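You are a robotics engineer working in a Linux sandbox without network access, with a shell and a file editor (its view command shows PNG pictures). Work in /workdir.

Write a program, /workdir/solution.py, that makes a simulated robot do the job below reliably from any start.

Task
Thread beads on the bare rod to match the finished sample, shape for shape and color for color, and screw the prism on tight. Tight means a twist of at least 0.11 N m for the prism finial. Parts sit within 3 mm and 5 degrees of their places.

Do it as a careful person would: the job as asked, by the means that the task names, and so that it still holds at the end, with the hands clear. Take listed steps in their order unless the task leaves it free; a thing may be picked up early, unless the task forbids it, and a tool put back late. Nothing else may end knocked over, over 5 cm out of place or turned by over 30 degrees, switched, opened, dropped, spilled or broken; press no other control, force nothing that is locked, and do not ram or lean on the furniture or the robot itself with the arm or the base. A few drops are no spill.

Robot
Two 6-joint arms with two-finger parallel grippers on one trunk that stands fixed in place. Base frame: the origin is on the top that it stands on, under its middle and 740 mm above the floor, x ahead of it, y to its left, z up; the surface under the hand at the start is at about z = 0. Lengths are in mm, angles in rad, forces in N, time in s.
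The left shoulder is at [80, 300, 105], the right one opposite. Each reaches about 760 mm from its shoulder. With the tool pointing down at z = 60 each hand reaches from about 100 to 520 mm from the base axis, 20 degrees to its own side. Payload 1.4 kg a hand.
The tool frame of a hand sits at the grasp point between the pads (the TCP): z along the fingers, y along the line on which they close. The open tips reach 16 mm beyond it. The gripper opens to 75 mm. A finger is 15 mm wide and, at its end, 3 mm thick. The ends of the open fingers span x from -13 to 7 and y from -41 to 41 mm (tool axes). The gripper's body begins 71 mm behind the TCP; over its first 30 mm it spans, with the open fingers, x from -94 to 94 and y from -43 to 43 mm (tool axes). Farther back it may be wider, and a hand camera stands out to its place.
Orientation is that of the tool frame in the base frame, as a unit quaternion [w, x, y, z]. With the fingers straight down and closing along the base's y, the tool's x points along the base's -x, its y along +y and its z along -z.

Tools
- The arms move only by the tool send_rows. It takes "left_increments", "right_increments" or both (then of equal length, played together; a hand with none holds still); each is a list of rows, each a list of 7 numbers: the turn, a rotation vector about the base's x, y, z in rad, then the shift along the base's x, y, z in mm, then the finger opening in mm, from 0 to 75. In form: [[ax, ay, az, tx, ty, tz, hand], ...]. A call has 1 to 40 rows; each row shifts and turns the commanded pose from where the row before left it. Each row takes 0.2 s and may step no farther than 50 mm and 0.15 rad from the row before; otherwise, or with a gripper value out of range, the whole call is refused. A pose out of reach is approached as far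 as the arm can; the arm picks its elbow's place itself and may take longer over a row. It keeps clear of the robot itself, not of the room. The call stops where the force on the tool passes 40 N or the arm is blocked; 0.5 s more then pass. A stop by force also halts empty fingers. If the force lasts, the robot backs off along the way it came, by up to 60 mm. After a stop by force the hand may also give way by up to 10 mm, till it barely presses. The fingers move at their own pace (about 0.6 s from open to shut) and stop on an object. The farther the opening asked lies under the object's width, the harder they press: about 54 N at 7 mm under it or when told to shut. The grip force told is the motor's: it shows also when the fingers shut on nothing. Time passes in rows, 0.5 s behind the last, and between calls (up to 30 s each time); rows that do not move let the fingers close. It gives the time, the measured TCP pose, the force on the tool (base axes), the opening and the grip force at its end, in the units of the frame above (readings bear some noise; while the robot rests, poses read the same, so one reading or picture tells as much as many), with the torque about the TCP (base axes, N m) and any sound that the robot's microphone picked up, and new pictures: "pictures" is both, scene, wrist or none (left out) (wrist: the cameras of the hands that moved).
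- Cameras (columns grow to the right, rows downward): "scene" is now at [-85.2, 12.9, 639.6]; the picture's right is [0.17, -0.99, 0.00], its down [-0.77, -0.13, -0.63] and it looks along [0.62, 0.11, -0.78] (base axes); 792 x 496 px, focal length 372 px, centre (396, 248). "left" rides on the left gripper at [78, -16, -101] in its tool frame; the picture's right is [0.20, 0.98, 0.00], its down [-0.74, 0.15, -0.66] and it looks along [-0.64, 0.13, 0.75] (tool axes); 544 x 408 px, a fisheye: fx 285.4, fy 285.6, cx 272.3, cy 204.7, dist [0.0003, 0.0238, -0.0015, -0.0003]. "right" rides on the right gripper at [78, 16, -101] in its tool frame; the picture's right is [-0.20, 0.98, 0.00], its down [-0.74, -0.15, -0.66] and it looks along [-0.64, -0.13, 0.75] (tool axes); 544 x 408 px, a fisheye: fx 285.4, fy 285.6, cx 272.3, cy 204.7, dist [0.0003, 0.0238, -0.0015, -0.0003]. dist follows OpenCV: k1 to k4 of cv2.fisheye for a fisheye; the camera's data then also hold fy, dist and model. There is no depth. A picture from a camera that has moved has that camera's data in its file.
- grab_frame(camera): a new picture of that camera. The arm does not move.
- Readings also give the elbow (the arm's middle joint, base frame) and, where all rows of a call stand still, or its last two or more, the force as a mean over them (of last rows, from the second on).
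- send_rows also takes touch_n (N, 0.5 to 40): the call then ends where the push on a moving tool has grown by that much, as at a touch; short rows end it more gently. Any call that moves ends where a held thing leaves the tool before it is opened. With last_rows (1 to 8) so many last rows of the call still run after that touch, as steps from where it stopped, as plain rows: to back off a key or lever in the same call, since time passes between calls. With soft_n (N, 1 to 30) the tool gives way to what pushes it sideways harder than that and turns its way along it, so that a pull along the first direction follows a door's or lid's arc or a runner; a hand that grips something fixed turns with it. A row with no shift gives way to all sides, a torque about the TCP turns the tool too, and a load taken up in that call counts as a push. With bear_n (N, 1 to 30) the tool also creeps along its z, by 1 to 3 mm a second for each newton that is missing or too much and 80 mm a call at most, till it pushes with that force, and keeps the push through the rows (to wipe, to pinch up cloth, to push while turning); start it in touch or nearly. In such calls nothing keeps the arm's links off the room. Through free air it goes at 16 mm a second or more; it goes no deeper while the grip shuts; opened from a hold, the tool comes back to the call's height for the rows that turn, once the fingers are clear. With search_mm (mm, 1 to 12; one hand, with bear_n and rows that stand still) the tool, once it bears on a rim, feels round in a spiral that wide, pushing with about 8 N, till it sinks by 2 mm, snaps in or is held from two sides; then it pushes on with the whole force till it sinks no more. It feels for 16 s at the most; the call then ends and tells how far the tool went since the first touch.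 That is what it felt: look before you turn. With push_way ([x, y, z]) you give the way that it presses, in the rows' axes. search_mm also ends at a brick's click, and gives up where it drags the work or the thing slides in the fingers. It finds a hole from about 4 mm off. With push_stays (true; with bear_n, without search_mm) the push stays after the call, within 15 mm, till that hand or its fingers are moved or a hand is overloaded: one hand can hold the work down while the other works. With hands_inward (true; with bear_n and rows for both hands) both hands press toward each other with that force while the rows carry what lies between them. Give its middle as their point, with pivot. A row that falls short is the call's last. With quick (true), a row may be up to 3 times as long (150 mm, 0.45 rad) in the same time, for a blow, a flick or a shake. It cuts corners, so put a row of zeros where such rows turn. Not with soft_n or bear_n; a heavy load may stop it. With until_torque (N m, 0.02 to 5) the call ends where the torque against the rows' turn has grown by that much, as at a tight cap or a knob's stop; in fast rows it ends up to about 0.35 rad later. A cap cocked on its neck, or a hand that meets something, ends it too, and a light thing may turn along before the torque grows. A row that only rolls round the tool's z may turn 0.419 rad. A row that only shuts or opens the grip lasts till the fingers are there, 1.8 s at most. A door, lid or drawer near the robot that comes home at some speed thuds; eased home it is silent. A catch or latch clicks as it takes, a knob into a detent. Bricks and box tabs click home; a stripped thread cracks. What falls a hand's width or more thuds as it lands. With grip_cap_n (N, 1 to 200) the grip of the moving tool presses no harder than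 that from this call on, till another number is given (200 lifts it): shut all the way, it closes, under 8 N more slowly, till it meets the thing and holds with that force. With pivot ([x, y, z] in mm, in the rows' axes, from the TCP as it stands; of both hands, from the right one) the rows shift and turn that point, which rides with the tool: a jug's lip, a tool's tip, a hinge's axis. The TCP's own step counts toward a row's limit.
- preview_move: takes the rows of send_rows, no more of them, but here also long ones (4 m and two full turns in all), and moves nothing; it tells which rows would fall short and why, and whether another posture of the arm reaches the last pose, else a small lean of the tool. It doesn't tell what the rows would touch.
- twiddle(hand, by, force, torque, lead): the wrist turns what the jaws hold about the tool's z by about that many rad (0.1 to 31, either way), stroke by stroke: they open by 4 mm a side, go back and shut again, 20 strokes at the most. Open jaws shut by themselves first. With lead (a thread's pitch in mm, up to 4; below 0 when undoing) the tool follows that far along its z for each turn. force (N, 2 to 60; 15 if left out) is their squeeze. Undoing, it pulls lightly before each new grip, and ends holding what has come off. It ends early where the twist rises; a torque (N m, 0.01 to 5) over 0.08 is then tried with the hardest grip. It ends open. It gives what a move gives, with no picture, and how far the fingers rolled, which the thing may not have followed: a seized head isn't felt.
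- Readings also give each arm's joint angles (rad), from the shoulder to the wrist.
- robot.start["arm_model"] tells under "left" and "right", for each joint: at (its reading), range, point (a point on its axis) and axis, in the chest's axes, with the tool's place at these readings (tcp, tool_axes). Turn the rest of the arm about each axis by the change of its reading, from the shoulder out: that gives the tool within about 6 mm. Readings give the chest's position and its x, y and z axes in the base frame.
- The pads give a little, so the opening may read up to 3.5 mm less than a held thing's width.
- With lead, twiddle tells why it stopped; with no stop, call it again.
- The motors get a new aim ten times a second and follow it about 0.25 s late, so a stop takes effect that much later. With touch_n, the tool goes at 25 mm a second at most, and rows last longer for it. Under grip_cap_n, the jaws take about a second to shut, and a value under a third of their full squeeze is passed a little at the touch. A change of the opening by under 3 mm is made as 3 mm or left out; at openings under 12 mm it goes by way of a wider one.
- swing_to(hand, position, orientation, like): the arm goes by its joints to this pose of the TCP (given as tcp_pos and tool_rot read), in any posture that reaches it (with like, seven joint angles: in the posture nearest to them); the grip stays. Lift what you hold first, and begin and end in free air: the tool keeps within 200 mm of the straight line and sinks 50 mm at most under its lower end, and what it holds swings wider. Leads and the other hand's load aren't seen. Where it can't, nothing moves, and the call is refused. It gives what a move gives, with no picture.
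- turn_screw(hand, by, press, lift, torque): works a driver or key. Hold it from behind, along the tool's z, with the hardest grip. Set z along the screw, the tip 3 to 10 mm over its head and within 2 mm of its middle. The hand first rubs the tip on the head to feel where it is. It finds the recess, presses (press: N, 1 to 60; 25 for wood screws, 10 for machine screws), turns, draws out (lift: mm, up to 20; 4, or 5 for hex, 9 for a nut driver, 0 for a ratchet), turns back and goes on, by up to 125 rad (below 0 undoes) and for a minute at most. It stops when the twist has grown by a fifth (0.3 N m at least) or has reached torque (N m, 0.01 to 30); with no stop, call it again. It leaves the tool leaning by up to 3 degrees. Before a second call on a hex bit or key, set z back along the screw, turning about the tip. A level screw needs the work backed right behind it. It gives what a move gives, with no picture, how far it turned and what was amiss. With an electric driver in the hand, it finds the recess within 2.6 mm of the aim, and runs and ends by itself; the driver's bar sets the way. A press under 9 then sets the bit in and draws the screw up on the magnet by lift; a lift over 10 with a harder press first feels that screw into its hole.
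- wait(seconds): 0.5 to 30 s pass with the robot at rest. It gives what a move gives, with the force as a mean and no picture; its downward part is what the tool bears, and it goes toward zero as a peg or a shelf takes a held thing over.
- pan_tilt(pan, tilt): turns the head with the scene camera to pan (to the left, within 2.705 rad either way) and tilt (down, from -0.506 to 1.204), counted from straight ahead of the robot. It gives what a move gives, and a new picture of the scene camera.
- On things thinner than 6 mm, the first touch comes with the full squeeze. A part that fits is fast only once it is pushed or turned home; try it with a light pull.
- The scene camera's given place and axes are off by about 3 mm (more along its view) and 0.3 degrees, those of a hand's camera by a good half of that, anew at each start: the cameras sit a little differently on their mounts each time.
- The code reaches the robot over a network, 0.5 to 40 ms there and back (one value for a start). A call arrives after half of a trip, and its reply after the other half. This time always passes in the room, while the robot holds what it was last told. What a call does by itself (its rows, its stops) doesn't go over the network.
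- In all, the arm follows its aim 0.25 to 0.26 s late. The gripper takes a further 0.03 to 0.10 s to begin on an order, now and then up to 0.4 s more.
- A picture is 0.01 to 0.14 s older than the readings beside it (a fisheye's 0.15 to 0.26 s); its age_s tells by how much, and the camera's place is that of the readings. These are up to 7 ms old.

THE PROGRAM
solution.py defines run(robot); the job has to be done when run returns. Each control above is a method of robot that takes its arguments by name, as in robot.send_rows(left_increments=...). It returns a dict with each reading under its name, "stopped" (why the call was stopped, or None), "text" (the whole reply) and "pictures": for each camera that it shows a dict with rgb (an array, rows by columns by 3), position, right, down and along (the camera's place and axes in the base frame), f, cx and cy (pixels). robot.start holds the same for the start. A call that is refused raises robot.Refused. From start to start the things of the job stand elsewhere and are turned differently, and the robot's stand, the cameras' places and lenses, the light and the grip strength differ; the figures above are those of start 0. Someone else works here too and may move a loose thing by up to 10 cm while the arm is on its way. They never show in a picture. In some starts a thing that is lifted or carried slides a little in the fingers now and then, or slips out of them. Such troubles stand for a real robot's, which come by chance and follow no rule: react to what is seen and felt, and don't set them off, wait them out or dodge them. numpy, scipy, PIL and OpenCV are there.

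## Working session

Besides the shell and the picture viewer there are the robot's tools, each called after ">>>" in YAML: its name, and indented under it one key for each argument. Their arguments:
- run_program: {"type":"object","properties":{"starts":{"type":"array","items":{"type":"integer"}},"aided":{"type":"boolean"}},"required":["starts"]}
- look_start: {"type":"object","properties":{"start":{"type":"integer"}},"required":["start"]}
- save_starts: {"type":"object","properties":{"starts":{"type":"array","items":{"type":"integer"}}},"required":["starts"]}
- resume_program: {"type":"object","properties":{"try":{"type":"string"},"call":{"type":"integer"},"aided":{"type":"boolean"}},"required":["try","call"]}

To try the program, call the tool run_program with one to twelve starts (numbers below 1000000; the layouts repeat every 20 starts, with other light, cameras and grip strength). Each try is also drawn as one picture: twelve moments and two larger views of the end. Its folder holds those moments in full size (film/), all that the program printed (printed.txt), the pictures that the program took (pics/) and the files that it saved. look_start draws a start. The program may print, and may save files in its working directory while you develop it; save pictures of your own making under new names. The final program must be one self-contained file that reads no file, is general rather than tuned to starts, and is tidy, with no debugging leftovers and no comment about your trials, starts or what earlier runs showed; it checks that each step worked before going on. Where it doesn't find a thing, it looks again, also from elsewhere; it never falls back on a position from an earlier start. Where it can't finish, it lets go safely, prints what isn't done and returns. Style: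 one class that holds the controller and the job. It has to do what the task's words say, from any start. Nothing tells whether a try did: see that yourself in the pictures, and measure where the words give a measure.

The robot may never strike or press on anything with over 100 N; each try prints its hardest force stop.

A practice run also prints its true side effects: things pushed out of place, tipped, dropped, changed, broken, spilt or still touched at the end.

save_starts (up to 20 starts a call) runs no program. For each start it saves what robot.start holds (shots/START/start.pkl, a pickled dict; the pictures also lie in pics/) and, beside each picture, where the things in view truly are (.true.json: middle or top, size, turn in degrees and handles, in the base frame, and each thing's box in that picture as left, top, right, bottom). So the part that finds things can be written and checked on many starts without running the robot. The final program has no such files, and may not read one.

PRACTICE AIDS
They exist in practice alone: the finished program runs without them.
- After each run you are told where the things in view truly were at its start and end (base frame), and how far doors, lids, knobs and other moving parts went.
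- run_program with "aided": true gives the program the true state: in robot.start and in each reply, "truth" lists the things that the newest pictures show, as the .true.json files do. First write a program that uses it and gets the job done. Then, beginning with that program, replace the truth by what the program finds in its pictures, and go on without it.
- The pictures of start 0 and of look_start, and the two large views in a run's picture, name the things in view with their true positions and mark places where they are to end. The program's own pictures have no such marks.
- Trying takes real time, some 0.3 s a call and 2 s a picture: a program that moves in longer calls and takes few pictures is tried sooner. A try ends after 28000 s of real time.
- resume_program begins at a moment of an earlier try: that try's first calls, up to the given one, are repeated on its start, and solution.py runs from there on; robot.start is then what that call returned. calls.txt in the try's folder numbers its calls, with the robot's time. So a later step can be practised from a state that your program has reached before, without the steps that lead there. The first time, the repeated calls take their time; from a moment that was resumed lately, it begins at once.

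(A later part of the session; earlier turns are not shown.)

```bash
cd /workdir && cat src/f_*.py
```

```text
# ---------------------------------------------------------------- the job

HEAD_POLE = [block((0, 0), 25, 60), block((0, 0), 90, 46), block((-35, 0), 250, 35), block((-130, 0), 560, 45)]
UNSEEN_SIDES = [block((300, y + 200 * np.sign(y)), 280, 0, 0, (900, 200)) for y in (WORK_LOW[1], WORK_HIGH[1])]
RAISED_POSTURE = np.array([0, -0.2, 1.4, 0.8, 0, 0])
PAD = np.array([0.0, 0.0, 7.0])
TIP_CORNERS = np.array([[7, 0, 16], [-2, 0, 16]])
MOST_LEAD = np.array([0.06, 0.06, 0.06, 9, 9, 12])
LIFT, HOVER, CLEAR = 60, 10, 28
BODY_ZONE = 200
ENTERING_FORCE, HOLDING_FORCES = 3, (26, 21, 17)
SEATING_TWIST, TIGHT_TWIST, AIMED_TWIST = 0.07, 0.135, 0.18
SLIDING_DRAG, MOST_DRAG = 7, 14


def make_thing(kind, colour, p, R=np.eye(3)):
    """A bead, the prism or a stand, with what each picture told of its place, its shape and its hole."""
    return SimpleNamespace(kind=kind, colour=colour, shape=None, p=p, R=R, sights={}, fits={}, holes={}, scores={},
                           examined=[], faith=0)


def length_of(thing):
    return 2 * PRISM_HALF if thing.kind == "prism" else SHAPES[thing.shape].height


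def extent(thing, way):
    vertices = np.vstack([NUT, GLASS]) if thing.kind == "prism" else SHAPES[thing.shape].vertices
    return np.ptp(way @ thing.R @ vertices.T, axis=-1)


def lying(thing):
    return abs(thing.R[2, 2]) < 0.95


def hole_of(bead):
    """The way that a bead's hole runs by all its sightings, and how sure that is."""
    evidence = sum(bead.holes.values(), 0.25 * (HOLE_POSES[:, 2, 2] > 0.99))
    return HOLE_POSES[np.argmax(evidence), :, 2], evidence.max()


def steepness(view, p):
    return unit(view.p - p)[2]


def name_of(thing):
    return "the prism" if thing.colour == "brass" else f"the {thing.shape} {thing.colour} bead"


def make_load(thing, p, R):
    """A thing as it sits in a tool that takes it at this pose, and how often to try it on the rod in that grip."""
    axes, by_nut = R.T @ thing.R, thing.kind == "prism" and (p + R @ PAD - thing.p) @ thing.R[:, 2] < NUT_MIDDLE / 2
    if thing.kind == "bead" and lying(thing) and axes[0, 2] > 0:
        axes = axes * [1, -1, -1]
    return SimpleNamespace(thing=thing, p=(thing.p - p) @ R, R=axes, rest_axes=axes,
                           lean=np.arctan2(-R[2, 0], -R[2, 2]), size=PRISM_HALF if thing.kind == "prism" else 17,
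                           width=22 if by_nut else extent(thing, R[:, 1]),
                           tries=0 if by_nut or abs(axes[1, 2]) > 0.1 else 2)


def raised(p, R, height):
    """The tool pose on the way up from this one, which runs between straight up and straight back."""
    return p + np.asarray(height)[..., None] * unit(UP - R[..., 2]), R


def pose_on_rod(load, heading, tip, gap):
    """The tool pose that holds the load upright, its lower end this far over the rod's tip; high up it draws back."""
    axis = load.R[:, 2]
    R = attitude(heading, np.arctan2(-axis[0], -axis[2]))
    R = turn(np.cross(R @ axis, UP)) @ R
    back = np.maximum(gap - HOVER, 0)[..., None] * 1.5 * yawed(heading)[..., 0]
    return tip + np.multiply.outer(gap + length_of(load.thing) / 2, UP) - back - R @ load.p, R


def pose_on_prism(middle, heading, lean):
    R = attitude(heading, lean)
    return middle + 5 * UP - 4 * R[..., 2], R


class BeadThreader:
    def __init__(self, robot):
        self.robot = robot
        self.arms = [make_arm(robot.start, side) for side in ("left", "right")]
        self.head = SimpleNamespace(side="scene", errors=np.zeros(6))
        self.random = np.random.default_rng(0)
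        self.reply = self.rod = self.sample = None
        self.loose, self.former, self.walls, self.clutter, self.pattern, self.stack = [], [], [], [], [], []
        self.occupied = (CELLS[..., 0] > 72) & (self.from_body(CELLS) > 150)
        self.troubles = RuntimeError, ValueError, robot.Refused
        self.combed, self.twists = False, [0.0]
        self.read(robot.start)

    # ------------------------------------------------------------ moving

    def read(self, reply):
        self.reply = reply
        for arm in self.arms:
            q = read_joints(arm, reply)
            arm.play = np.clip(arm.play - (q[0] - arm.q[0]), -BACKLASH, BACKLASH)
            arm.q, arm.width = q, reply[arm.side + "_gripper_width"]
            arm.p, arm.R = true_pose(arm, q, arm.play)

    def other(self, arm):
        return self.arms[arm is self.arms[0]]

    def send(self, arm, postures):
        """Sends a row for each posture and tells whether all of them ran freely."""
        points, _, axes = chain(arm, np.reshape(postures, (-1, 6)))
        rows = []
        for p, R in zip(points[:, 6], axes):
            before, arm.aim, arm.command = arm.command, (p, R), (p + arm.lead[3:], turn(arm.lead[:3]) @ R)
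            step = difference(arm.command, before)
            parts = 1 + int(max(norm(step[:3]) / 0.149, norm(step[3:]) / 49))
            rows += [np.r_[step / parts, arm.opening].tolist()] * parts
        for first in range(0, len(rows), 40):
            self.read(self.robot.send_rows(**{arm.side + "_increments": rows[first:first + 40]}))
            cut_short = self.reply["stopped"] or "out of reach" in self.reply["text"]
            if cut_short:
                self.rebase(arm)
            if arm.load is not None and (arm.width < 0.4 * arm.load.width or "left the tool" in self.reply["text"]):
                lost, arm.load = arm.load.thing, None
                raise RuntimeError(f"{name_of(lost)} left the fingers")
            if cut_short:
                return False
        return "leant on" not in self.reply["text"]

    def trim(self, arm, shift_gain, turn_gain=0.0):
        """Makes the next rows take up a share of what the soft joints trail their command by."""
        trail = difference(arm.aim, tool_reading(self.reply, arm.side))
        arm.lead = np.clip(arm.lead + np.r_[turn_gain * trail[:3], shift_gain * trail[3:]], -MOST_LEAD, MOST_LEAD)

    def rebase(self, arm):
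        """Counts the rows from where the hand stands, as the robot does after a call that it has cut short."""
        arm.aim = arm.command = tool_reading(self.reply, arm.side)

    def follow(self, arm, postures, pace):
        """Runs through closely spaced postures at up to pace mm a row, easing in and out."""
        points, _, R = chain(arm, postures)
        turned = np.maximum(norm(turn_vector(R[1:] @ inverse(R[:-1]))), np.abs(np.diff(postures, axis=0)).max(1))
        along = np.r_[0, np.cumsum(np.maximum(norm(np.diff(points[:, 6], axis=0)), 300 * turned) + 1e-6)]
        count = int(np.ceil(along[-1] / pace)) + 3
        steps = np.minimum(np.minimum(np.arange(count) + 1, count - np.arange(count)), 4)
        return self.send(arm, interpolate(np.cumsum(steps) / steps.sum() * along[-1], along, postures))

    def glide(self, arm, p, R, pace=20):
        share = np.linspace(0, 1, 12)[:, None]
        postures = solve(arm, arm.p + share * (p - arm.p), turn(share * turn_vector(R @ arm.R.T)) @ arm.R)
        return self.follow(arm, np.clip(postures, arm.low - 0.03, arm.high + 0.03), pace)

    def settle(self, arm, p, R, tolerance, tries=5):
        for _ in range(tries):
            if norm((p - arm.p) * [1, 1, 0.6]) < tolerance:
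                break
            self.trim(arm, 0.8, 0.3)
            if not self.send(arm, solve(arm, p, R)):
                break
        return norm(p - arm.p)

    def travel(self, arm, goal):
        for _ in range(5):
            if (np.abs(difference(arm.command, tool_reading(self.reply, arm.side))) > 0.8 * MOST_LEAD).any():
                self.rebase(arm)
            if norm((goal - arm.q) * JOINT_LEVERS) < 25:
                return
            path = find_path(arm, goal, self.room(arm), self.random)
            if path is None:
                break
            arm.lead *= 0.5
            self.trim(arm, 0.3, 0.3)
            self.follow(arm, np.vstack([joint_line(a, b) for a, b in zip(path, path[1:])]), 40)
            if self.reply["stopped"] or ("leant on" in self.reply["text"] and goal is not arm.parked):
                break
        arm.failed.append(goal)
        raise RuntimeError(f"the {arm.side} arm found no free way")

    def park(self, *arms):
        for arm in arms:
            self.travel(arm, arm.parked)

    def grip(self, arm, opening, force=200):
        arm.opening = float(opening)
        self.read(self.robot.send_rows(**{arm.side + "_increments": [[0] * 6 + [arm.opening]]}, grip_cap_n=force))

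    # ------------------------------------------------------------ the room as it is known

    def stack_top(self):
        return SEAT + sum(length_of(piece) - BEDDING for piece in self.stack)

    def rod_tip(self):
        return self.rod.p * LEVEL + ROD_TOP * UP

    def from_body(self, p):
        """How far a place is from the nearest of the robot's three feet."""
        return np.min([norm((p - foot) * LEVEL) for foot in (0, *(arm.base for arm in self.arms))], axis=0)

    def room(self, mover=None, without=None, parked=False, foot_top=FOOT_TOP):
        blocks = HEAD_POLE + UNSEEN_SIDES + self.walls + self.clutter
        for thing in self.loose:
            if thing is not without:
                half = (PRISM_HALF - PRISM_RADIUS, 0) if thing.kind == "prism" else (0, 0)
                blocks.append(block(thing.p, thing.p[2] + extent(thing, UP) / 2, 17, bearing(thing.R[:, 2]), half))
        for stand in filter(None, (self.rod, self.sample)):
            blocks.append(block(stand.p, foot_top, 0, bearing(stand.R[:, 0]), (FOOT_HALF, FOOT_HALF)))
            if stand is not without:
                top = SAMPLE_TOP if stand is self.sample else self.stack_top()
                blocks += [block(stand.p, top, 17), block(stand.p, ROD_TOP, 3)]
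        balls = [arm_balls(arm, arm.parked if parked else arm.q, arm.width) for arm in self.arms if arm is not mover]
        return SimpleNamespace(blocks=blocks, balls=np.vstack(balls))

    def floor_at(self, p):
        on_foot = any(np.abs((p - stand.p) @ stand.R)[:2].max() < FOOT_HALF for stand in (self.rod, self.sample))
        return FOOT_TOP if on_foot else 0

    def retire(self, thing):
        """Keeps the sightings of a thing that leaves its place, for they still tell about the cameras."""
        if len(thing.sights) > 1:
            self.former.append(SimpleNamespace(p=thing.p, sights=thing.sights))
        thing.sights = {}

    def forget(self, thing):
        self.retire(thing)
        self.loose = [other for other in self.loose if other is not thing]

    # ------------------------------------------------------------ seeing

    def look(self, *cameras):
        self.read(self.robot.wait(seconds=0.5))
        views = []
        for camera in cameras:
            view = make_view(self.robot.grab_frame(camera=camera.side)["pictures"][camera.side])
            scene = camera is self.head
            view.camera, view.key = camera, "scene" if scene else (camera.side, self.reply["t"])
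            view.state = np.r_[view.p, turn_vector(view.R)] if scene else np.r_[camera.q, camera.play]
            self.place_view(view)
            views.append(view)
        return views

    def place_view(self, view):
        view.p, view.R = camera_pose(view.camera, view.state)
        view.jaws = [(arm.p + sign * (arm.width / 2 + 1) * arm.R[:, 1], arm.R * [1, sign, 1])
                     for arm in self.arms for sign in (1, -1)]

    def adjust(self, view):
        calibrate(self.arms + [self.head], [self.rod, self.sample] + self.loose + self.former)
        self.read(self.reply)
        self.place_view(view)

    def in_sight(self, view, p, thing=None):
        return (in_frame(view, p, 18 * view.f[0] / norm(p - view.p)) and not behind_fingers(view, p[None])[0]
                and not hidden(view.p, p, self.room(without=thing)))

    def note(self, view, thing, seen, offset=0 * UP, blur=1.0):
        doubt = blur * np.hypot(0.35 / view.f[0], 0.4 / norm(seen - view.p))
        thing.sights[view.key, round(offset[2])] = SimpleNamespace(
            side=view.camera.side, state=view.state, way=unit(seen - view.p) @ view.R, offset=offset, doubt=doubt)

    def follow_up(self, view, thing, seen):
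        """Takes a thing that shows clearly beside its known place as moved."""
        if norm(np.cross(unit(seen - view.p), thing.p - view.p)) > 4 or not thing.sights:
            self.retire(thing)
            thing.p = landing(view, seen - view.p, thing.p[2])
            thing.fits, thing.holes, thing.examined = {}, {}, []

    def fit_loose(self, view, thing, reach):
        """How each shape that the thing may have fits near its known place, and the best of these fits."""
        if thing.kind == "prism":
            found = fit_prism(view, thing.p + NUT_MIDDLE * thing.R[:, 2], reach)
            return {"prism": found}, found
        base, (hole, evidence) = thing.p * LEVEL + self.floor_at(thing.p) * UP, hole_of(thing)
        for axes in ([hole], [hole, *yawed(np.arange(0, 180, 15) * DEG)[:, 0]]):
            fits = {shape: fit_loose_bead(view, thing.colour, base, shape, axes, reach)
                    for shape in shapes_of(thing.colour)}
            best = max(fits.values(), key=lambda found: found.score)
            if evidence > 0.6 or best.match > (0.75 if thing.colour in HUES else 0.9):
                break
        return fits, best

    def sight_loose(self, view, thing, reach, needed, trusted=True):
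        """Seeks a bead or the prism near its known place and notes where, in what shape and how turned it shows."""
        fits, found = self.fit_loose(view, thing, reach)
        if found.match < needed * (0.55 if thing.kind == "prism" else 1):
            return False
        before = hole_of(thing)[0]
        if trusted:
            self.follow_up(view, thing, found.p)
        if thing.kind == "bead" and thing.colour in HUES:
            thing.holes[view.key] = hole_depths(view, found.p, 22 if found is fits["cube"] else 27)
            if abs(rest_poses("round", hole_of(thing)[0])[0, :, 2] @ rest_poses("round", before)[0, :, 2]) < 0.99:
                thing.fits = {}
                fits, found = self.fit_loose(view, thing, reach)
        thing.fits[view.key] = (view.f[0] / norm(thing.p - view.p) * found.match) ** 3, fits
        weights, all_fits = zip(*thing.fits.values())
        thing.scores = {shape: np.average([f[shape].score for f in all_fits], weights=weights) for shape in fits}
        thing.shape = max(fits, key=thing.scores.get)
        thing.R = all_fits[np.argmax(weights)][thing.shape].R
        thing.p = thing.p * LEVEL + (self.floor_at(thing.p) + extent(thing, UP) / 2) * UP
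        self.note(view, thing, found.p, blur=4 if lying(thing) else 0.9 / found.match)
        return True

    def sight_stand(self, view, stand):
        """Notes where a stand's foot and its bare tip show."""
        foot = fit([view], [(FOOT_FACE, "white")], stand.p, stand.R, [3, 3, 3, 0, 0, 0.1], 6)
        if self.in_sight(view, stand.p, stand) and steepness(view, stand.p) > 0.25 and foot.match > 0.5:
            if view.camera is self.head:
                self.follow_up(view, stand, foot.p)
                stand.R = foot.R
            self.note(view, stand, foot.p)
        bare = stand is self.rod and self.stack_top() < ROD_TOP - 30
        if bare and view.camera is not self.head and self.in_sight(view, self.rod_tip(), stand):
            tip = fit([view], [rod_part(25)], self.rod_tip(), stand.R, [3, 3, 3, 0, 0, 0], 6)
            if tip.match > 0.55:
                self.note(view, stand, tip.p, self.rod_tip() - stand.p, 1.5)

    def taken(self, p):
        return any(norm(p - thing.p) < (18 if thing.kind == "bead" else 30)
                   for thing in [self.rod, self.sample] + self.loose)

    def candidates(self, view):
        """Things that may show in a picture and are not yet known."""
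        spots = []
        for colour, way, width in colour_blobs(view, self.loose):
            p = landing(view, way, 13 + self.floor_at(landing(view, way, 13 + FOOT_TOP)))
            if 11 < width * norm(p - view.p) < (28 if colour == "brass" else 42):
                spots.append((colour, p))
        for colour, p in spots + list(disc_spots(view)):
            inside = (WORK_LOW < p[:2]).all() and (p[:2] < WORK_HIGH).all()
            if inside and not self.taken(p) and steepness(view, p) > 0.45 and self.in_sight(view, p):
                kind, middle = ("prism", p - NUT_MIDDLE * UP) if colour == "brass" else ("bead", p)
                yield make_thing(kind, colour, middle)

    def survey(self, view):
        """Brings what is known of the room, the arms and the cameras up to date with a picture."""
        self.clutter = []
        for stand in (self.rod, self.sample):
            self.sight_stand(view, stand)
        for thing in self.loose:
            if self.in_sight(view, thing.p, thing) and (view.camera is self.head or norm(thing.p - view.p) < 520):
                steep = steepness(view, thing.p) > 0.35
                seen = self.sight_loose(view, thing, 7, 0.55, trusted=steep)
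                thing.faith = min(thing.faith + steep * (1 if seen else -1), 2)
                listed_twice = sum(norm(other.p - thing.p) < 10 for other in self.loose) > 1
                if thing.faith < 0 or listed_twice:
                    self.forget(thing)
        self.adjust(view)
        for thing in self.candidates(view):
            if (self.sight_loose(view, thing, 8, 0.7) and not self.taken(thing.p)
                    and convincing(view, thing.colour, thing.shape, thing.fits[view.key][1][thing.shape])):
                self.loose.append(thing)
        for thing in self.loose:
            if list(thing.fits) == [view.key]:
                self.occupied &= norm(CELLS - thing.p) > 45
        if view.camera is self.head:
            mark_clutter(view, self.room(), self.occupied)
        self.clutter = clutter_blocks(self.occupied)

    def find_stands(self, view):
        """Finds the sample and the rod where they are not yet known, or no longer stand."""
        feet = find_feet(view)
        if self.sample is None or self.rod is None:
            for foot in feet[::-1]:
                if foot.bare:
                    self.rod = make_thing("stand", None, foot.p, foot.R)
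                elif foot.beaded:
                    self.sample = make_thing("stand", None, foot.p, foot.R)
        else:
            feet = [foot for foot in feet if foot.match > 0.65]
            apart = np.array([[norm(foot.p - stand.p) for foot in feet] for stand in (self.rod, self.sample)])
            for i, j in zip(*linear_sum_assignment(np.minimum(apart, 150))):
                if apart[i, j] < 150:
                    stand = (self.rod, self.sample)[i]
                    self.follow_up(view, stand, feet[j].p)
                    stand.R = feet[j].R
        return self.sample is not None and self.rod is not None

    def overview(self):
        """Surveys the whole table from the head, with the arms out of the way."""
        self.park(*self.arms)
        for pan in (0, 0.4, -0.4):
            if norm(np.subtract(self.reply["head pan, tilt"], [pan, 0.98])) > 0.02:
                self.read(self.robot.pan_tilt(pan=pan, tilt=0.98))
            view, = self.look(self.head)
            if pan == 0:
                self.walls = [block((find_wall(view) + 165, 0), 2000, 0, 0, (200, 2000))]
            if self.find_stands(view):
                self.survey(view)
                return view
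        raise RuntimeError("the rod or the sample is nowhere to be seen")

    def vantages(self, arm, target, distances, elevations, margin, subject=None, roll=0.0):
        """Free postures from which the hand's camera has a point in clear sight, and the camera's place in each."""
        uniform = self.random.uniform
        for count, aside in ((1200, 0), (4000, 0.7)):
            heading = bearing(target - arm.base) + (1.5 + aside) * uniform(-1, 1, count)
            down = uniform(*elevations, count) * DEG
            way = attitude(heading, np.pi / 2 - down)[..., 2]
            eyes = target - uniform(*distances, (count, 1)) * way
            R = attitude(heading + uniform(-aside, aside, count), uniform(58 - 25 * aside, 75, count) * DEG - down)
            R = turn(way * uniform(-roll, roll, (count, 1))) @ R
            q, local = solve(arm, eyes - R @ arm.eye, R), apply(inverse(R @ arm.eye_axes), way)
            fine = (slack(arm, q) > 0.05) & (np.abs(local[:, 0]) < 0.68) & (np.abs(local[:, 1] + 0.34) < 0.24)
            q, eyes = q[fine], eyes[fine]
            good = (clearance(arm, q, self.room(arm), 75) > margin) & ~hidden(eyes, target, self.room(arm, subject))
            if good.sum() > 5:
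                break
        return q[good], eyes[good]

    def look_from(self, arm, q, opening=75):
        arm.opening = float(opening)
        self.travel(arm, q)
        return self.look(arm)[0]

    def learn_arm(self, arm):
        """Learns an arm's errors by looking at the beads and the rod from postures that differ widely."""
        self.park(*self.arms)
        visited, aligned = [], 0
        for _ in range(14):
            beads = np.array([thing.p for thing in self.loose if thing.colour in HUES])
            if aligned < 5:
                target = beads[self.random.choice(len(beads), 4 if aligned else 30)].mean(0)
                q, _ = self.vantages(arm, target, (230, 420), (35, 80), 35 if aligned > 1 else 60, roll=0.2 * aligned)
            else:
                q, _ = self.vantages(arm, self.rod_tip(), (170, 300), (15, 45), 25, self.rod)
            if not len(q):
                continue
            eyes, axes = eye_pose(arm, q)
            local = unit(beads - eyes[:, None]) @ axes
            shown = ((local[..., 2] > 0.72) & (-0.5 < local[..., 1]) & (local[..., 1] < -0.1)).sum(1)
            novelty = np.min([norm(q - earlier) for earlier in visited], axis=0) if visited else 0
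            visited.append(q[np.argmax(np.minimum(shown, 5) + 0.1 * shown + aligned * novelty)])
            view = self.look_from(arm, visited[-1])
            if aligned < 5:
                if not align(view, self.loose):
                    continue
                for thing in self.loose:
                    if thing.kind == "bead" and self.in_sight(view, thing.p, thing):
                        self.sight_loose(view, thing, 12, 0.6, trusted=False)
                self.adjust(view)
            self.survey(view)
            if aligned in (3, 5):
                self.survey(*self.look(self.head))
            aligned += 1
            if aligned == 8:
                break
        if aligned < 3:
            raise RuntimeError(f"the {arm.side} hand's camera did not recognise the beads")

    def side_views(self, arm, stand):
        """Pictures of a stand's column from the side, at three heights."""
        views = []
        for height in (60, 140, 220):
            target = stand.p * LEVEL + height * UP
            q, eyes = self.vantages(arm, target, (170, 380), (0, 25), 25, stand)
            if len(q):
                views.append(self.look_from(arm, q[np.argmin(norm(eyes - target) + 1.5 * (eyes - target)[:, 2])]))
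                self.survey(views[-1])
        return views

    def study(self):
        """Finds the things, calibrates the arms and reads the sample."""
        for arm in self.arms:
            self.glide(arm, *true_pose(arm, RAISED_POSTURE), 30)
        self.persist(3, self.overview)
        if sum(thing.colour in HUES for thing in self.loose) < 3:
            raise RuntimeError("the beads are nowhere to be seen")
        for arm in self.arms:
            self.persist(3, self.learn_arm, arm)
            self.persist(3, self.overview)
        self.persist(3, self.read_sample)

    def read_sample(self):
        """Reads the sample with one hand after the other till two readings agree."""
        readings = []
        for arm in 4 * self.arms:
            views = self.side_views(arm, self.sample)
            self.park(arm)
            beads = views and read_stack(views, self.sample.p)
            reading = ", ".join(f"{bead.shape} {bead.colour}" for bead in beads)
            if beads and reading in readings:
                print(f"The sample, from the bottom: {reading}.")
                self.pattern = beads
                return
            readings.append(reading)
        raise RuntimeError("the sample could not be read")
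```

```bash
cd /workdir && sed -n 330,680p src/g_*.py
```

```text
        while entered < depth and sunk - entered < 14 - 8 * abs(R[2, 2]) and push[2] > -ENTERING_FORCE:
            if entered > 0.8 and sunk - entered > 3:
                push += 0.4 * LEVEL * np.clip(self.reply[arm.side + "_force"], -2, 2) - 0.5 * UP
            else:
                sunk += 2
                self.trim(arm, 0.8 * LEVEL * (push[2] == 0))
            self.send(arm, 2 * [pressing(arm, solve(arm, p - sunk * UP, R), push)])
            entered = p[2] - arm.p[2]
        self.send(arm, solve(arm, p - (entered + 2) * UP, R))

    def slip_on(self, arm, heading, tip):
        """Steers the load onto the rod by both hands' cameras; gives the rod's tip."""
        load, cameras = arm.load, (arm, self.other(arm))
        prism = load.thing.kind == "prism"
        for _ in range(6):
            views = self.look(*cameras)
            tip = self.measure_rod(views, tip)
            self.measure_load(arm, views, 8)
            self.enter(arm, heading, tip, 5.5 if prism else 7)
            after = self.look(*cameras)
            for view, earlier in zip(after, views):
                view.p = view.p + earlier.shift
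            try:
                tip = self.measure_rod(after, tip) if prism else tip
                end = self.measure_load(arm, after, 5) - tip
            except RuntimeError:
                end = np.zeros(3)
            if norm(end[:2]) < 3.5 and end[2] < (-2.5 if prism else -4.5):
                return tip
            self.glide(arm, *pose_on_rod(load, heading, tip, HOVER), 5)
            caught = self.settle(arm, *pose_on_rod(load, heading, tip, HOVER), 3, 2) > HOVER
            if caught and norm(end[:2]) < 3.5:
                arm.lead *= 0.3
                self.glide(arm, *pose_on_rod(load, heading, tip, -10), 3)
                return tip
        raise RuntimeError(f"{name_of(load.thing)} would not go on the rod")

    def shows_on_rod(self, view, piece):
        if piece.kind == "prism":
            return fit_nut(view, piece.p + 3 * UP).match > 0.35
        base, cue = piece.p - length_of(piece) / 2 * UP, piece.colour if piece.colour in HUES else None
        found = fit_threaded_bead(view, cue, base, piece.shape, 5)
        piece.R = found.R
        return found.match > 0.4 and colour_at([view], found.p) == piece.colour

    def confirm(self, arm, piece):
        """Counts a piece as mounted if it shows on top of the stack from the side."""
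        piece.p = self.rod.p * LEVEL + (self.stack_top() + length_of(piece) / 2) * UP
        self.stack.append(piece)
        for arm in (self.other(arm), arm):
            q, eyes = self.vantages(arm, piece.p, (170, 380), (0, 35), 25, self.rod)
            cost = norm(eyes - piece.p) + eyes[:, 2]
            if len(q) and self.shows_on_rod(self.look_from(arm, q[np.argmin(cost)]), piece):
                return
        self.stack.pop()

    def thread(self, arm):
        """Brings the load to the rod, puts it on and lets go."""
        load, tip = arm.load, self.rod_tip()
        load.tries -= 1
        heading = self.rod_heading(arm, load)[0]
        self.travel(arm, solve(arm, *pose_on_rod(load, heading, tip, CLEAR)))
        self.settle(arm, *pose_on_rod(load, heading, tip, CLEAR), 3)
        views = self.look(arm)
        self.measure_load(arm, views, 5, slides=(0, 6, 12, 18))
        self.measure_rod(views, tip)
        try:
            self.glide(arm, *pose_on_rod(load, heading, tip, HOVER), 5)
            self.settle(arm, *pose_on_rod(load, heading, tip, HOVER), 3, 2)
            self.watch_from_side(arm)
            tip = self.slip_on(arm, heading, tip)
            if load.thing.kind == "bead":
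                self.glide(arm, *pose_on_rod(load, heading, tip, max(-50, self.stack_top() + 2 - ROD_TOP)), 6)
            arm.load = None
            self.grip(arm, load.width + 22)
        finally:
            self.glide(arm, *pose_on_rod(load, heading, tip, CLEAR), 15)
            if arm.load is None:
                self.confirm(arm, load.thing)

    def mount_next(self):
        """Puts the next bead, or after the last one the prism, on the rod."""
        count, reason = len(self.stack), "the next piece did not get onto the rod"
        for arm in self.arms:
            arm.failed = []
        for attempt in range(14):
            self.combed &= attempt % 7 > 0
            try:
                self.overview()
                arm = next((arm for arm in self.arms if arm.load), None) or self.take(self.approach())
                if arm.load.tries:
                    self.thread(arm)
                else:
                    self.put_down(arm)
            except self.troubles as trouble:
                reason = str(trouble)
                print(f"A setback: {reason}.")
            if len(self.stack) > count:
                return
        raise RuntimeError(reason)

    # ------------------------------------------------------------ screwing

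    def plan_strokes(self, arm):
        """The merit, the lean and the falling headings of this arm's longest free stroke round the prism, or None."""
        room, plans = self.room(arm, self.rod, parked=True), []
        headings = bearing(self.rod.p - arm.base) - np.arange(-90, 91, 10) * DEG
        for lean in np.arange(45, 81, 5) * DEG:
            p, R = pose_on_prism(self.stack[-1].p, headings, lean)
            q = solve(arm, np.array([p, p - 55 * R[..., 2]]), R)
            free = (slack(arm, q) > 0.04) & (clearance(arm, q, room, 75) > 18) & (np.abs(q[..., 4]) < 1.15)
            for first, last in zip(*np.triu_indices(len(headings), 2)):
                if last - first < 12 and free[0, first:last + 1].all() and free[1, (first + last + 1) // 2]:
                    merit = last - first - 5 * abs(lean - 60 * DEG) - np.abs(q[0, [first, last], 4]).max()
                    plans.append(SimpleNamespace(arm=arm, merit=merit, lean=lean, headings=headings[first:last + 1],
                                                 postures=q[:, first:last + 1].reshape(-1, 6)))
        return max(plans, key=lambda plan: plan.merit, default=None)

    def plan_hold(self, strokes):
        """The best pose in which the other hand presses both fingertips on the foot, clear of the strokes, or None."""
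        arm, uniform, count = self.other(strokes.arm), self.random.uniform, 6000
        room = self.room(arm, foot_top=FOOT_TOP - 20)
        swept = arm_balls(strokes.arm, strokes.postures[::2], 75)
        room.balls = swept[:, :len(LINK_BALLS) + len(HAND_BALLS)].reshape(-1, 4)
        for opening in (60, 44, 28, 4):
            lean = uniform(0, 1.05, count)
            R = attitude(bearing(self.rod.p - arm.base) + self.random.normal(0, 0.9, count), lean)
            leeway = FOOT_HALF - 10 - np.abs(R[..., 1] @ self.rod.R) * opening / 2
            spots = np.sin(uniform(-np.pi, np.pi, (count, 3))) * leeway * LEVEL @ self.rod.R.T
            p = self.rod.p + spots - R @ TIP_CORNERS[0]
            above, merit = self.over_table(arm, p, R, room, opening)
            best = np.argmax(merit - norm(spots) / 15 - 2 * lean)
            if merit[best] > -np.inf:
                return SimpleNamespace(arm=arm, p=p[best], R=R[best], above=above[best], opening=opening)
        return None

    def pressure(self, arm):
        return max(0, self.reply[arm.side + "_force"][2])

    def bear_down(self, arm, q, force):
        """Eases the hand's downward push to this force, and tells whether that went freely."""
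        return self.send(arm, [pressing(arm, q, -push * UP) for push in np.linspace(self.pressure(arm), force, 20)])

    def hold_foot(self, hold):
        """Presses on the foot, which would otherwise turn along, as firmly as the arm will."""
        arm = hold.arm
        for force in HOLDING_FORCES:
            self.hover_over(hold)
            if self.bear_down(arm, solve(arm, hold.p, hold.R), force) and norm(arm.p - hold.p + 10 * UP) < 20:
                return
            self.release_foot(hold)
        raise RuntimeError("the fingertips did not come to rest on the foot")

    def release_foot(self, hold):
        self.bear_down(hold.arm, hold.arm.q, 0)
        if norm(hold.arm.p - hold.p) < 0.75 * LIFT:
            self.glide(hold.arm, *raised(hold.p, hold.R, LIFT), 10)

    def twist(self, arm, readings=1):
        """The torque on the hand about the rod's axis."""
        twists = [self.reply[arm.side + "_wrist_torque"][2]]
        for _ in range(readings - 1):
            self.read(self.robot.wait(seconds=0.5))
            twists.append(self.reply[arm.side + "_wrist_torque"][2])
        return np.mean(twists)

    def tight(self, drag):
        """Whether the twist has often been over what is needed; fewer times do if it is high or drags the held foot."""
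        times = sum(twist > TIGHT_TWIST for twist in self.twists[-8:])
        return times >= (2 if drag > SLIDING_DRAG else 3 if np.mean(self.twists[-2:]) > AIMED_TWIST else 5)

    def circle(self, arm, middles, headings, lean):
        postures = np.vstack([arm.q, solve(arm, *pose_on_prism(middles, headings, lean))])
        if not self.follow(arm, postures, 25):
            raise RuntimeError("the hand was stopped on its way round the prism")

    def sight_prism(self, arm, middle):
        found = fit_nut(*self.look(arm), middle)
        if found.match < 0.3:
            raise RuntimeError("the prism does not show on the rod")
        return found.p

    def stroke(self, plan, middles, shift, idle):
        """Grips the prism and turns it in steps while feeling its twist; tells whether it got tight."""
        arm, headings = plan.arm, plan.headings
        self.grip(arm, 0)
        if not 24 < arm.width < 38:
            raise RuntimeError("the fingers did not get hold of the prism")
        done, last = 0.0, len(headings) - 1
        while done < last:
            steps = np.linspace(done, min(last, done + (0.7 if max(self.twists[-2:]) > SEATING_TWIST else 2.8)), 4)[1:]
            way, done = interpolate(steps, np.arange(last + 1), np.c_[middles, headings, idle]), steps[-1]
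            self.circle(arm, way[:, :3] + shift, way[:, 3], plan.lean)
            self.twists.append(self.twist(arm) - way[-1, 4])
            if self.twists[-1] > SEATING_TWIST:
                self.read(self.robot.wait(seconds=2.5))
                self.twists[-1] = self.twist(arm, 4) - way[-1, 4]
            drag = norm((arm.p - pose_on_prism(way[-1, :3], way[-1, 3], plan.lean)[0]) * LEVEL)
            if self.pressure(self.other(arm)) < HOLDING_FORCES[-1] / 2:
                raise RuntimeError("the fingertips no longer press on the foot")
            if self.tight(drag):
                return True
            if drag > MOST_DRAG:
                raise RuntimeError("the foot slides under the fingertips")
        return False

    def turn_prism(self, plan):
        """Turns the prism clockwise, stroke by stroke, till the twist shows that it is tight."""
        arm, lean, headings = plan.arm, plan.lean, plan.headings
        half, middles, idle = len(headings) // 2, np.tile(self.stack[-1].p + 4 * UP, (len(headings), 1)), []
        p, R = pose_on_prism(middles[half], headings[half], lean)
        arm.opening = 70.0
        self.travel(arm, solve(arm, p - 55 * R[:, 2], R))
        try:
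            self.glide(arm, p, R, 10)
            self.circle(arm, middles[half::-1], headings[half::-1], lean)
            for i, heading in enumerate(headings):
                self.circle(arm, middles[i], heading, lean)
                idle.append(self.twist(arm, 3))
                middles[i:] = self.sight_prism(arm, middles[i])
            idle = np.polyval(np.polyfit(headings[1:], idle[1:], 1), headings)
            middles, shift = np.vander(headings, 3) @ np.polyfit(headings, middles, 2), np.zeros(3)
            for _ in range(int(9 * 2 * np.pi / np.ptp(headings))):
                self.circle(arm, middles[::-1] + shift, headings[::-1], lean)
                shift = self.sight_prism(arm, middles[0] + shift) - middles[0]
                self.settle(arm, *pose_on_prism(middles[0] + shift, headings[0], lean), 1.2, 3)
                if self.stroke(plan, middles, shift, idle):
                    return
                self.grip(arm, 70)
            raise RuntimeError("the prism does not get tight")
        finally:
            self.grip(arm, 70)
            here = np.argmin(np.abs(wrap(headings - bearing(arm.R[:, 2]))))
            way = np.linspace(here, half, abs(half - here) + 1).astype(int)
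            self.circle(arm, middles[way], headings[way], lean)
            self.glide(arm, p - 55 * R[:, 2], R, 10)

    def screw(self):
        """Screws the prism tight with one hand while the other holds the foot."""
        self.overview()
        self.stack[-1].p[:2] = self.rod.p[:2]
        plans = [(plan, self.plan_hold(plan)) for plan in map(self.plan_strokes, self.arms) if plan]
        plans = [(plan, hold) for plan, hold in plans if hold]
        if not plans:
            raise RuntimeError("the hands have no room to hold the foot and turn the prism")
        plan, hold = max(plans, key=lambda pair: pair[0].merit + pair[1].opening / 10)
        try:
            self.hold_foot(hold)
            self.turn_prism(plan)
        finally:
            self.release_foot(hold)

    # ------------------------------------------------------------ the whole job

    def persist(self, attempts, step, *arguments):
        """Takes a step again after a setback, so many times in all."""
        for _ in range(attempts - 1):
            try:
                return step(*arguments)
            except self.troubles as trouble:
                print(f"A setback: {trouble}.")
        return step(*arguments)

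    def leave(self):
        """Puts down what is still held and takes the hands away."""
        for arm in sorted(self.arms, key=lambda arm: arm.load is not None):
            try:
                if arm.load is not None:
                    self.put_down(arm)
                self.park(arm)
            except self.troubles as trouble:
                print(f"The {arm.side} hand is not clear: {trouble}.")

    def run(self):
        try:
            self.study()
            for _ in range(len(self.pattern) + 1):
                self.mount_next()
            self.persist(4, self.screw)
            print("Done: the beads match the sample and the prism is screwed on tight.")
        except self.troubles as trouble:
            missing = [name_of(bead) for bead in self.pattern[len(self.stack):]] if self.pattern else ["the beads"]
            missing.append("the prism" if len(self.stack) <= len(self.pattern) else "tightening the prism")
            print(f"Stopped, because {trouble}. Not done: {', '.join(missing)}.")
        finally:
            self.leave()


def run(robot):
    BeadThreader(robot).run()
```

```bash
cd /workdir && grep -v 'stops so far' runs/049_start129/out.txt | awk -F'[][]' '$2>=660 && $2<=740' | cut -c1-260; cat dev/moves.py
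```

```text
[662]   rod [330.2  18.  263.2] [-0.6 -0.   0.2] [array([0.3, 0.3, 0.1]), array([ 0. , -0.1,  0.1])] m [0.69, 0.25]
[662]   load [-1.  -0.4  5.9] [-0.4 -0.8  0. ] end [330.4  18.7 259.1] m 0.66
[667]   SHOWS True 0.68
[667] MOUNTED 11
[671] t=951 survey scene eye [-91.  -1. 629.] n=4 res [0.2 0.2 0.1] med 0.15 loose 2 former 12
[674]   settle [ 0.6 -0.6  1. ]
  [675] TEXT ["left hand out of reach, approached as far as the arm can: row 20 (row 20: the arm would meet the robot's body; short by 10.0 mm and 0.035 rad)"]
  [676] TEXT ["left hand out of reach, approached as far as the arm can: row 1 (row 1: the arm would meet the robot's body; short by 36.0 mm and 0.122 rad)"]
  [677] TEXT ["left hand out of reach, approached as far as the arm can: row 2 (row 2: the arm would meet the robot's body; short by 4.0 mm and 0.0 rad)"]
  [678] TEXT ["left hand out of reach, approached as far as the arm can: row 1 (row 1: the arm would meet the robot's body; short by 4.0 mm and 0.0 rad)"]
  [679] TEXT ["left hand out of reach, approached as far as the arm can: row 1 (row 1: the arm would meet the robot's body; short by 5.0 mm and 0.0 rad)"]
  [680] TEXT ["left hand out of reach, approached as far as the arm can: row 1 (row 1: the arm would meet the robot's body; short by 5.0 mm and 0.0 rad)"]
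  [681] TEXT ["left hand out of reach, approached as far as the arm can: row 1 (row 1: the arm would meet the robot's body; short by 5.0 mm and 0.0 rad)"]
  [682] TEXT ["left hand out of reach, approached as far as the arm can: row 1 (row 1: the arm would meet the robot's body; short by 6.0 mm and 0.0 rad)"]
  [682] !! travel: the left arm found no free way
  [683] TEXT ["left hand out of reach, approached as far as the arm can: row 1 (row 1: the arm would meet the robot's body; short by 40.0 mm and 0.14 rad)"]
  [684] TEXT ["left hand out of reach, approached as far as the arm can: row 2 (row 2: the arm would meet the robot's body; short by 4.0 mm and 0.0 rad)"]
[688] t=984 survey scene eye [-91.  -1. 629.] n=5 res [0.2 0.2 0.2] med 0.15 loose 3 former 12
[691]   settle [0.2 0.8 0.2]
[692] HOLD left 60 [ 3.  39.9 15.2] [-1.3 -7.9 -6. ] off [-5.7  4.  -8.6] [0.5, -0.1, 24.7]
[692] STROKES right 65.0 [109.6  99.6  89.6  79.6  69.6  59.6  49.6  39.6  29.6  19.6   9.6  -0.4]
[698]   twist 0.003 109
[700]   nut [330.9  18.8 289.1] m 0.71
[703]   twist 0.007 99
[705]   nut [330.6  18.7 289.4] m 0.69
[708]   twist 0.0 90
[710]   nut [330.7  19.4 289.2] m 0.75
[713]   twist 0.027 80
[715]   nut [331.2  20.3 289.1] m 0.76
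[718]   twist -0.01 70
[720]   nut [331.6  20.1 289.2] m 0.76
[723]   twist 0.017 60
[725]   nut [332.   20.1 289.2] m 0.73
[728]   twist 0.01 50
[730]   nut [332.   19.4 289.2] m 0.73
[733]   twist 0.01 40
[735]   nut [332.4  19.2 288.9] m 0.75
[738]   twist 0.017 29
[740]   nut [332.7  19.1 289. ] m 0.69
import pickle,sys,numpy as np
for run in sys.argv[1:]:
    L=pickle.load(open(f'/workdir/runs/{run}/log.pkl','rb')); T={}; out=[]
    for i,(n,k,o) in enumerate(L):
        for t in o.get('truth') or []:
            if t['name'] in('round jade bead','barrel amber bead','finished sample','supply carton','bangle bar','square post','marble foot'):
                c=np.array(t['centre'])
                if t['name'] in T and np.linalg.norm(c-T[t['name']][1])>(8 if 'foot' in t['name'] else 3): out.append(f"{t['name'][:10]} {T[t['name']][0]}-{i+1} {T[t['name']][1][:2]}>{c[:2]}"); T[t['name']]=(i+1,c)
                T[t['name']]=(i+1,T.get(t['name'],(0,c))[1])
    print(run,'; '.join(out[:6]))
```

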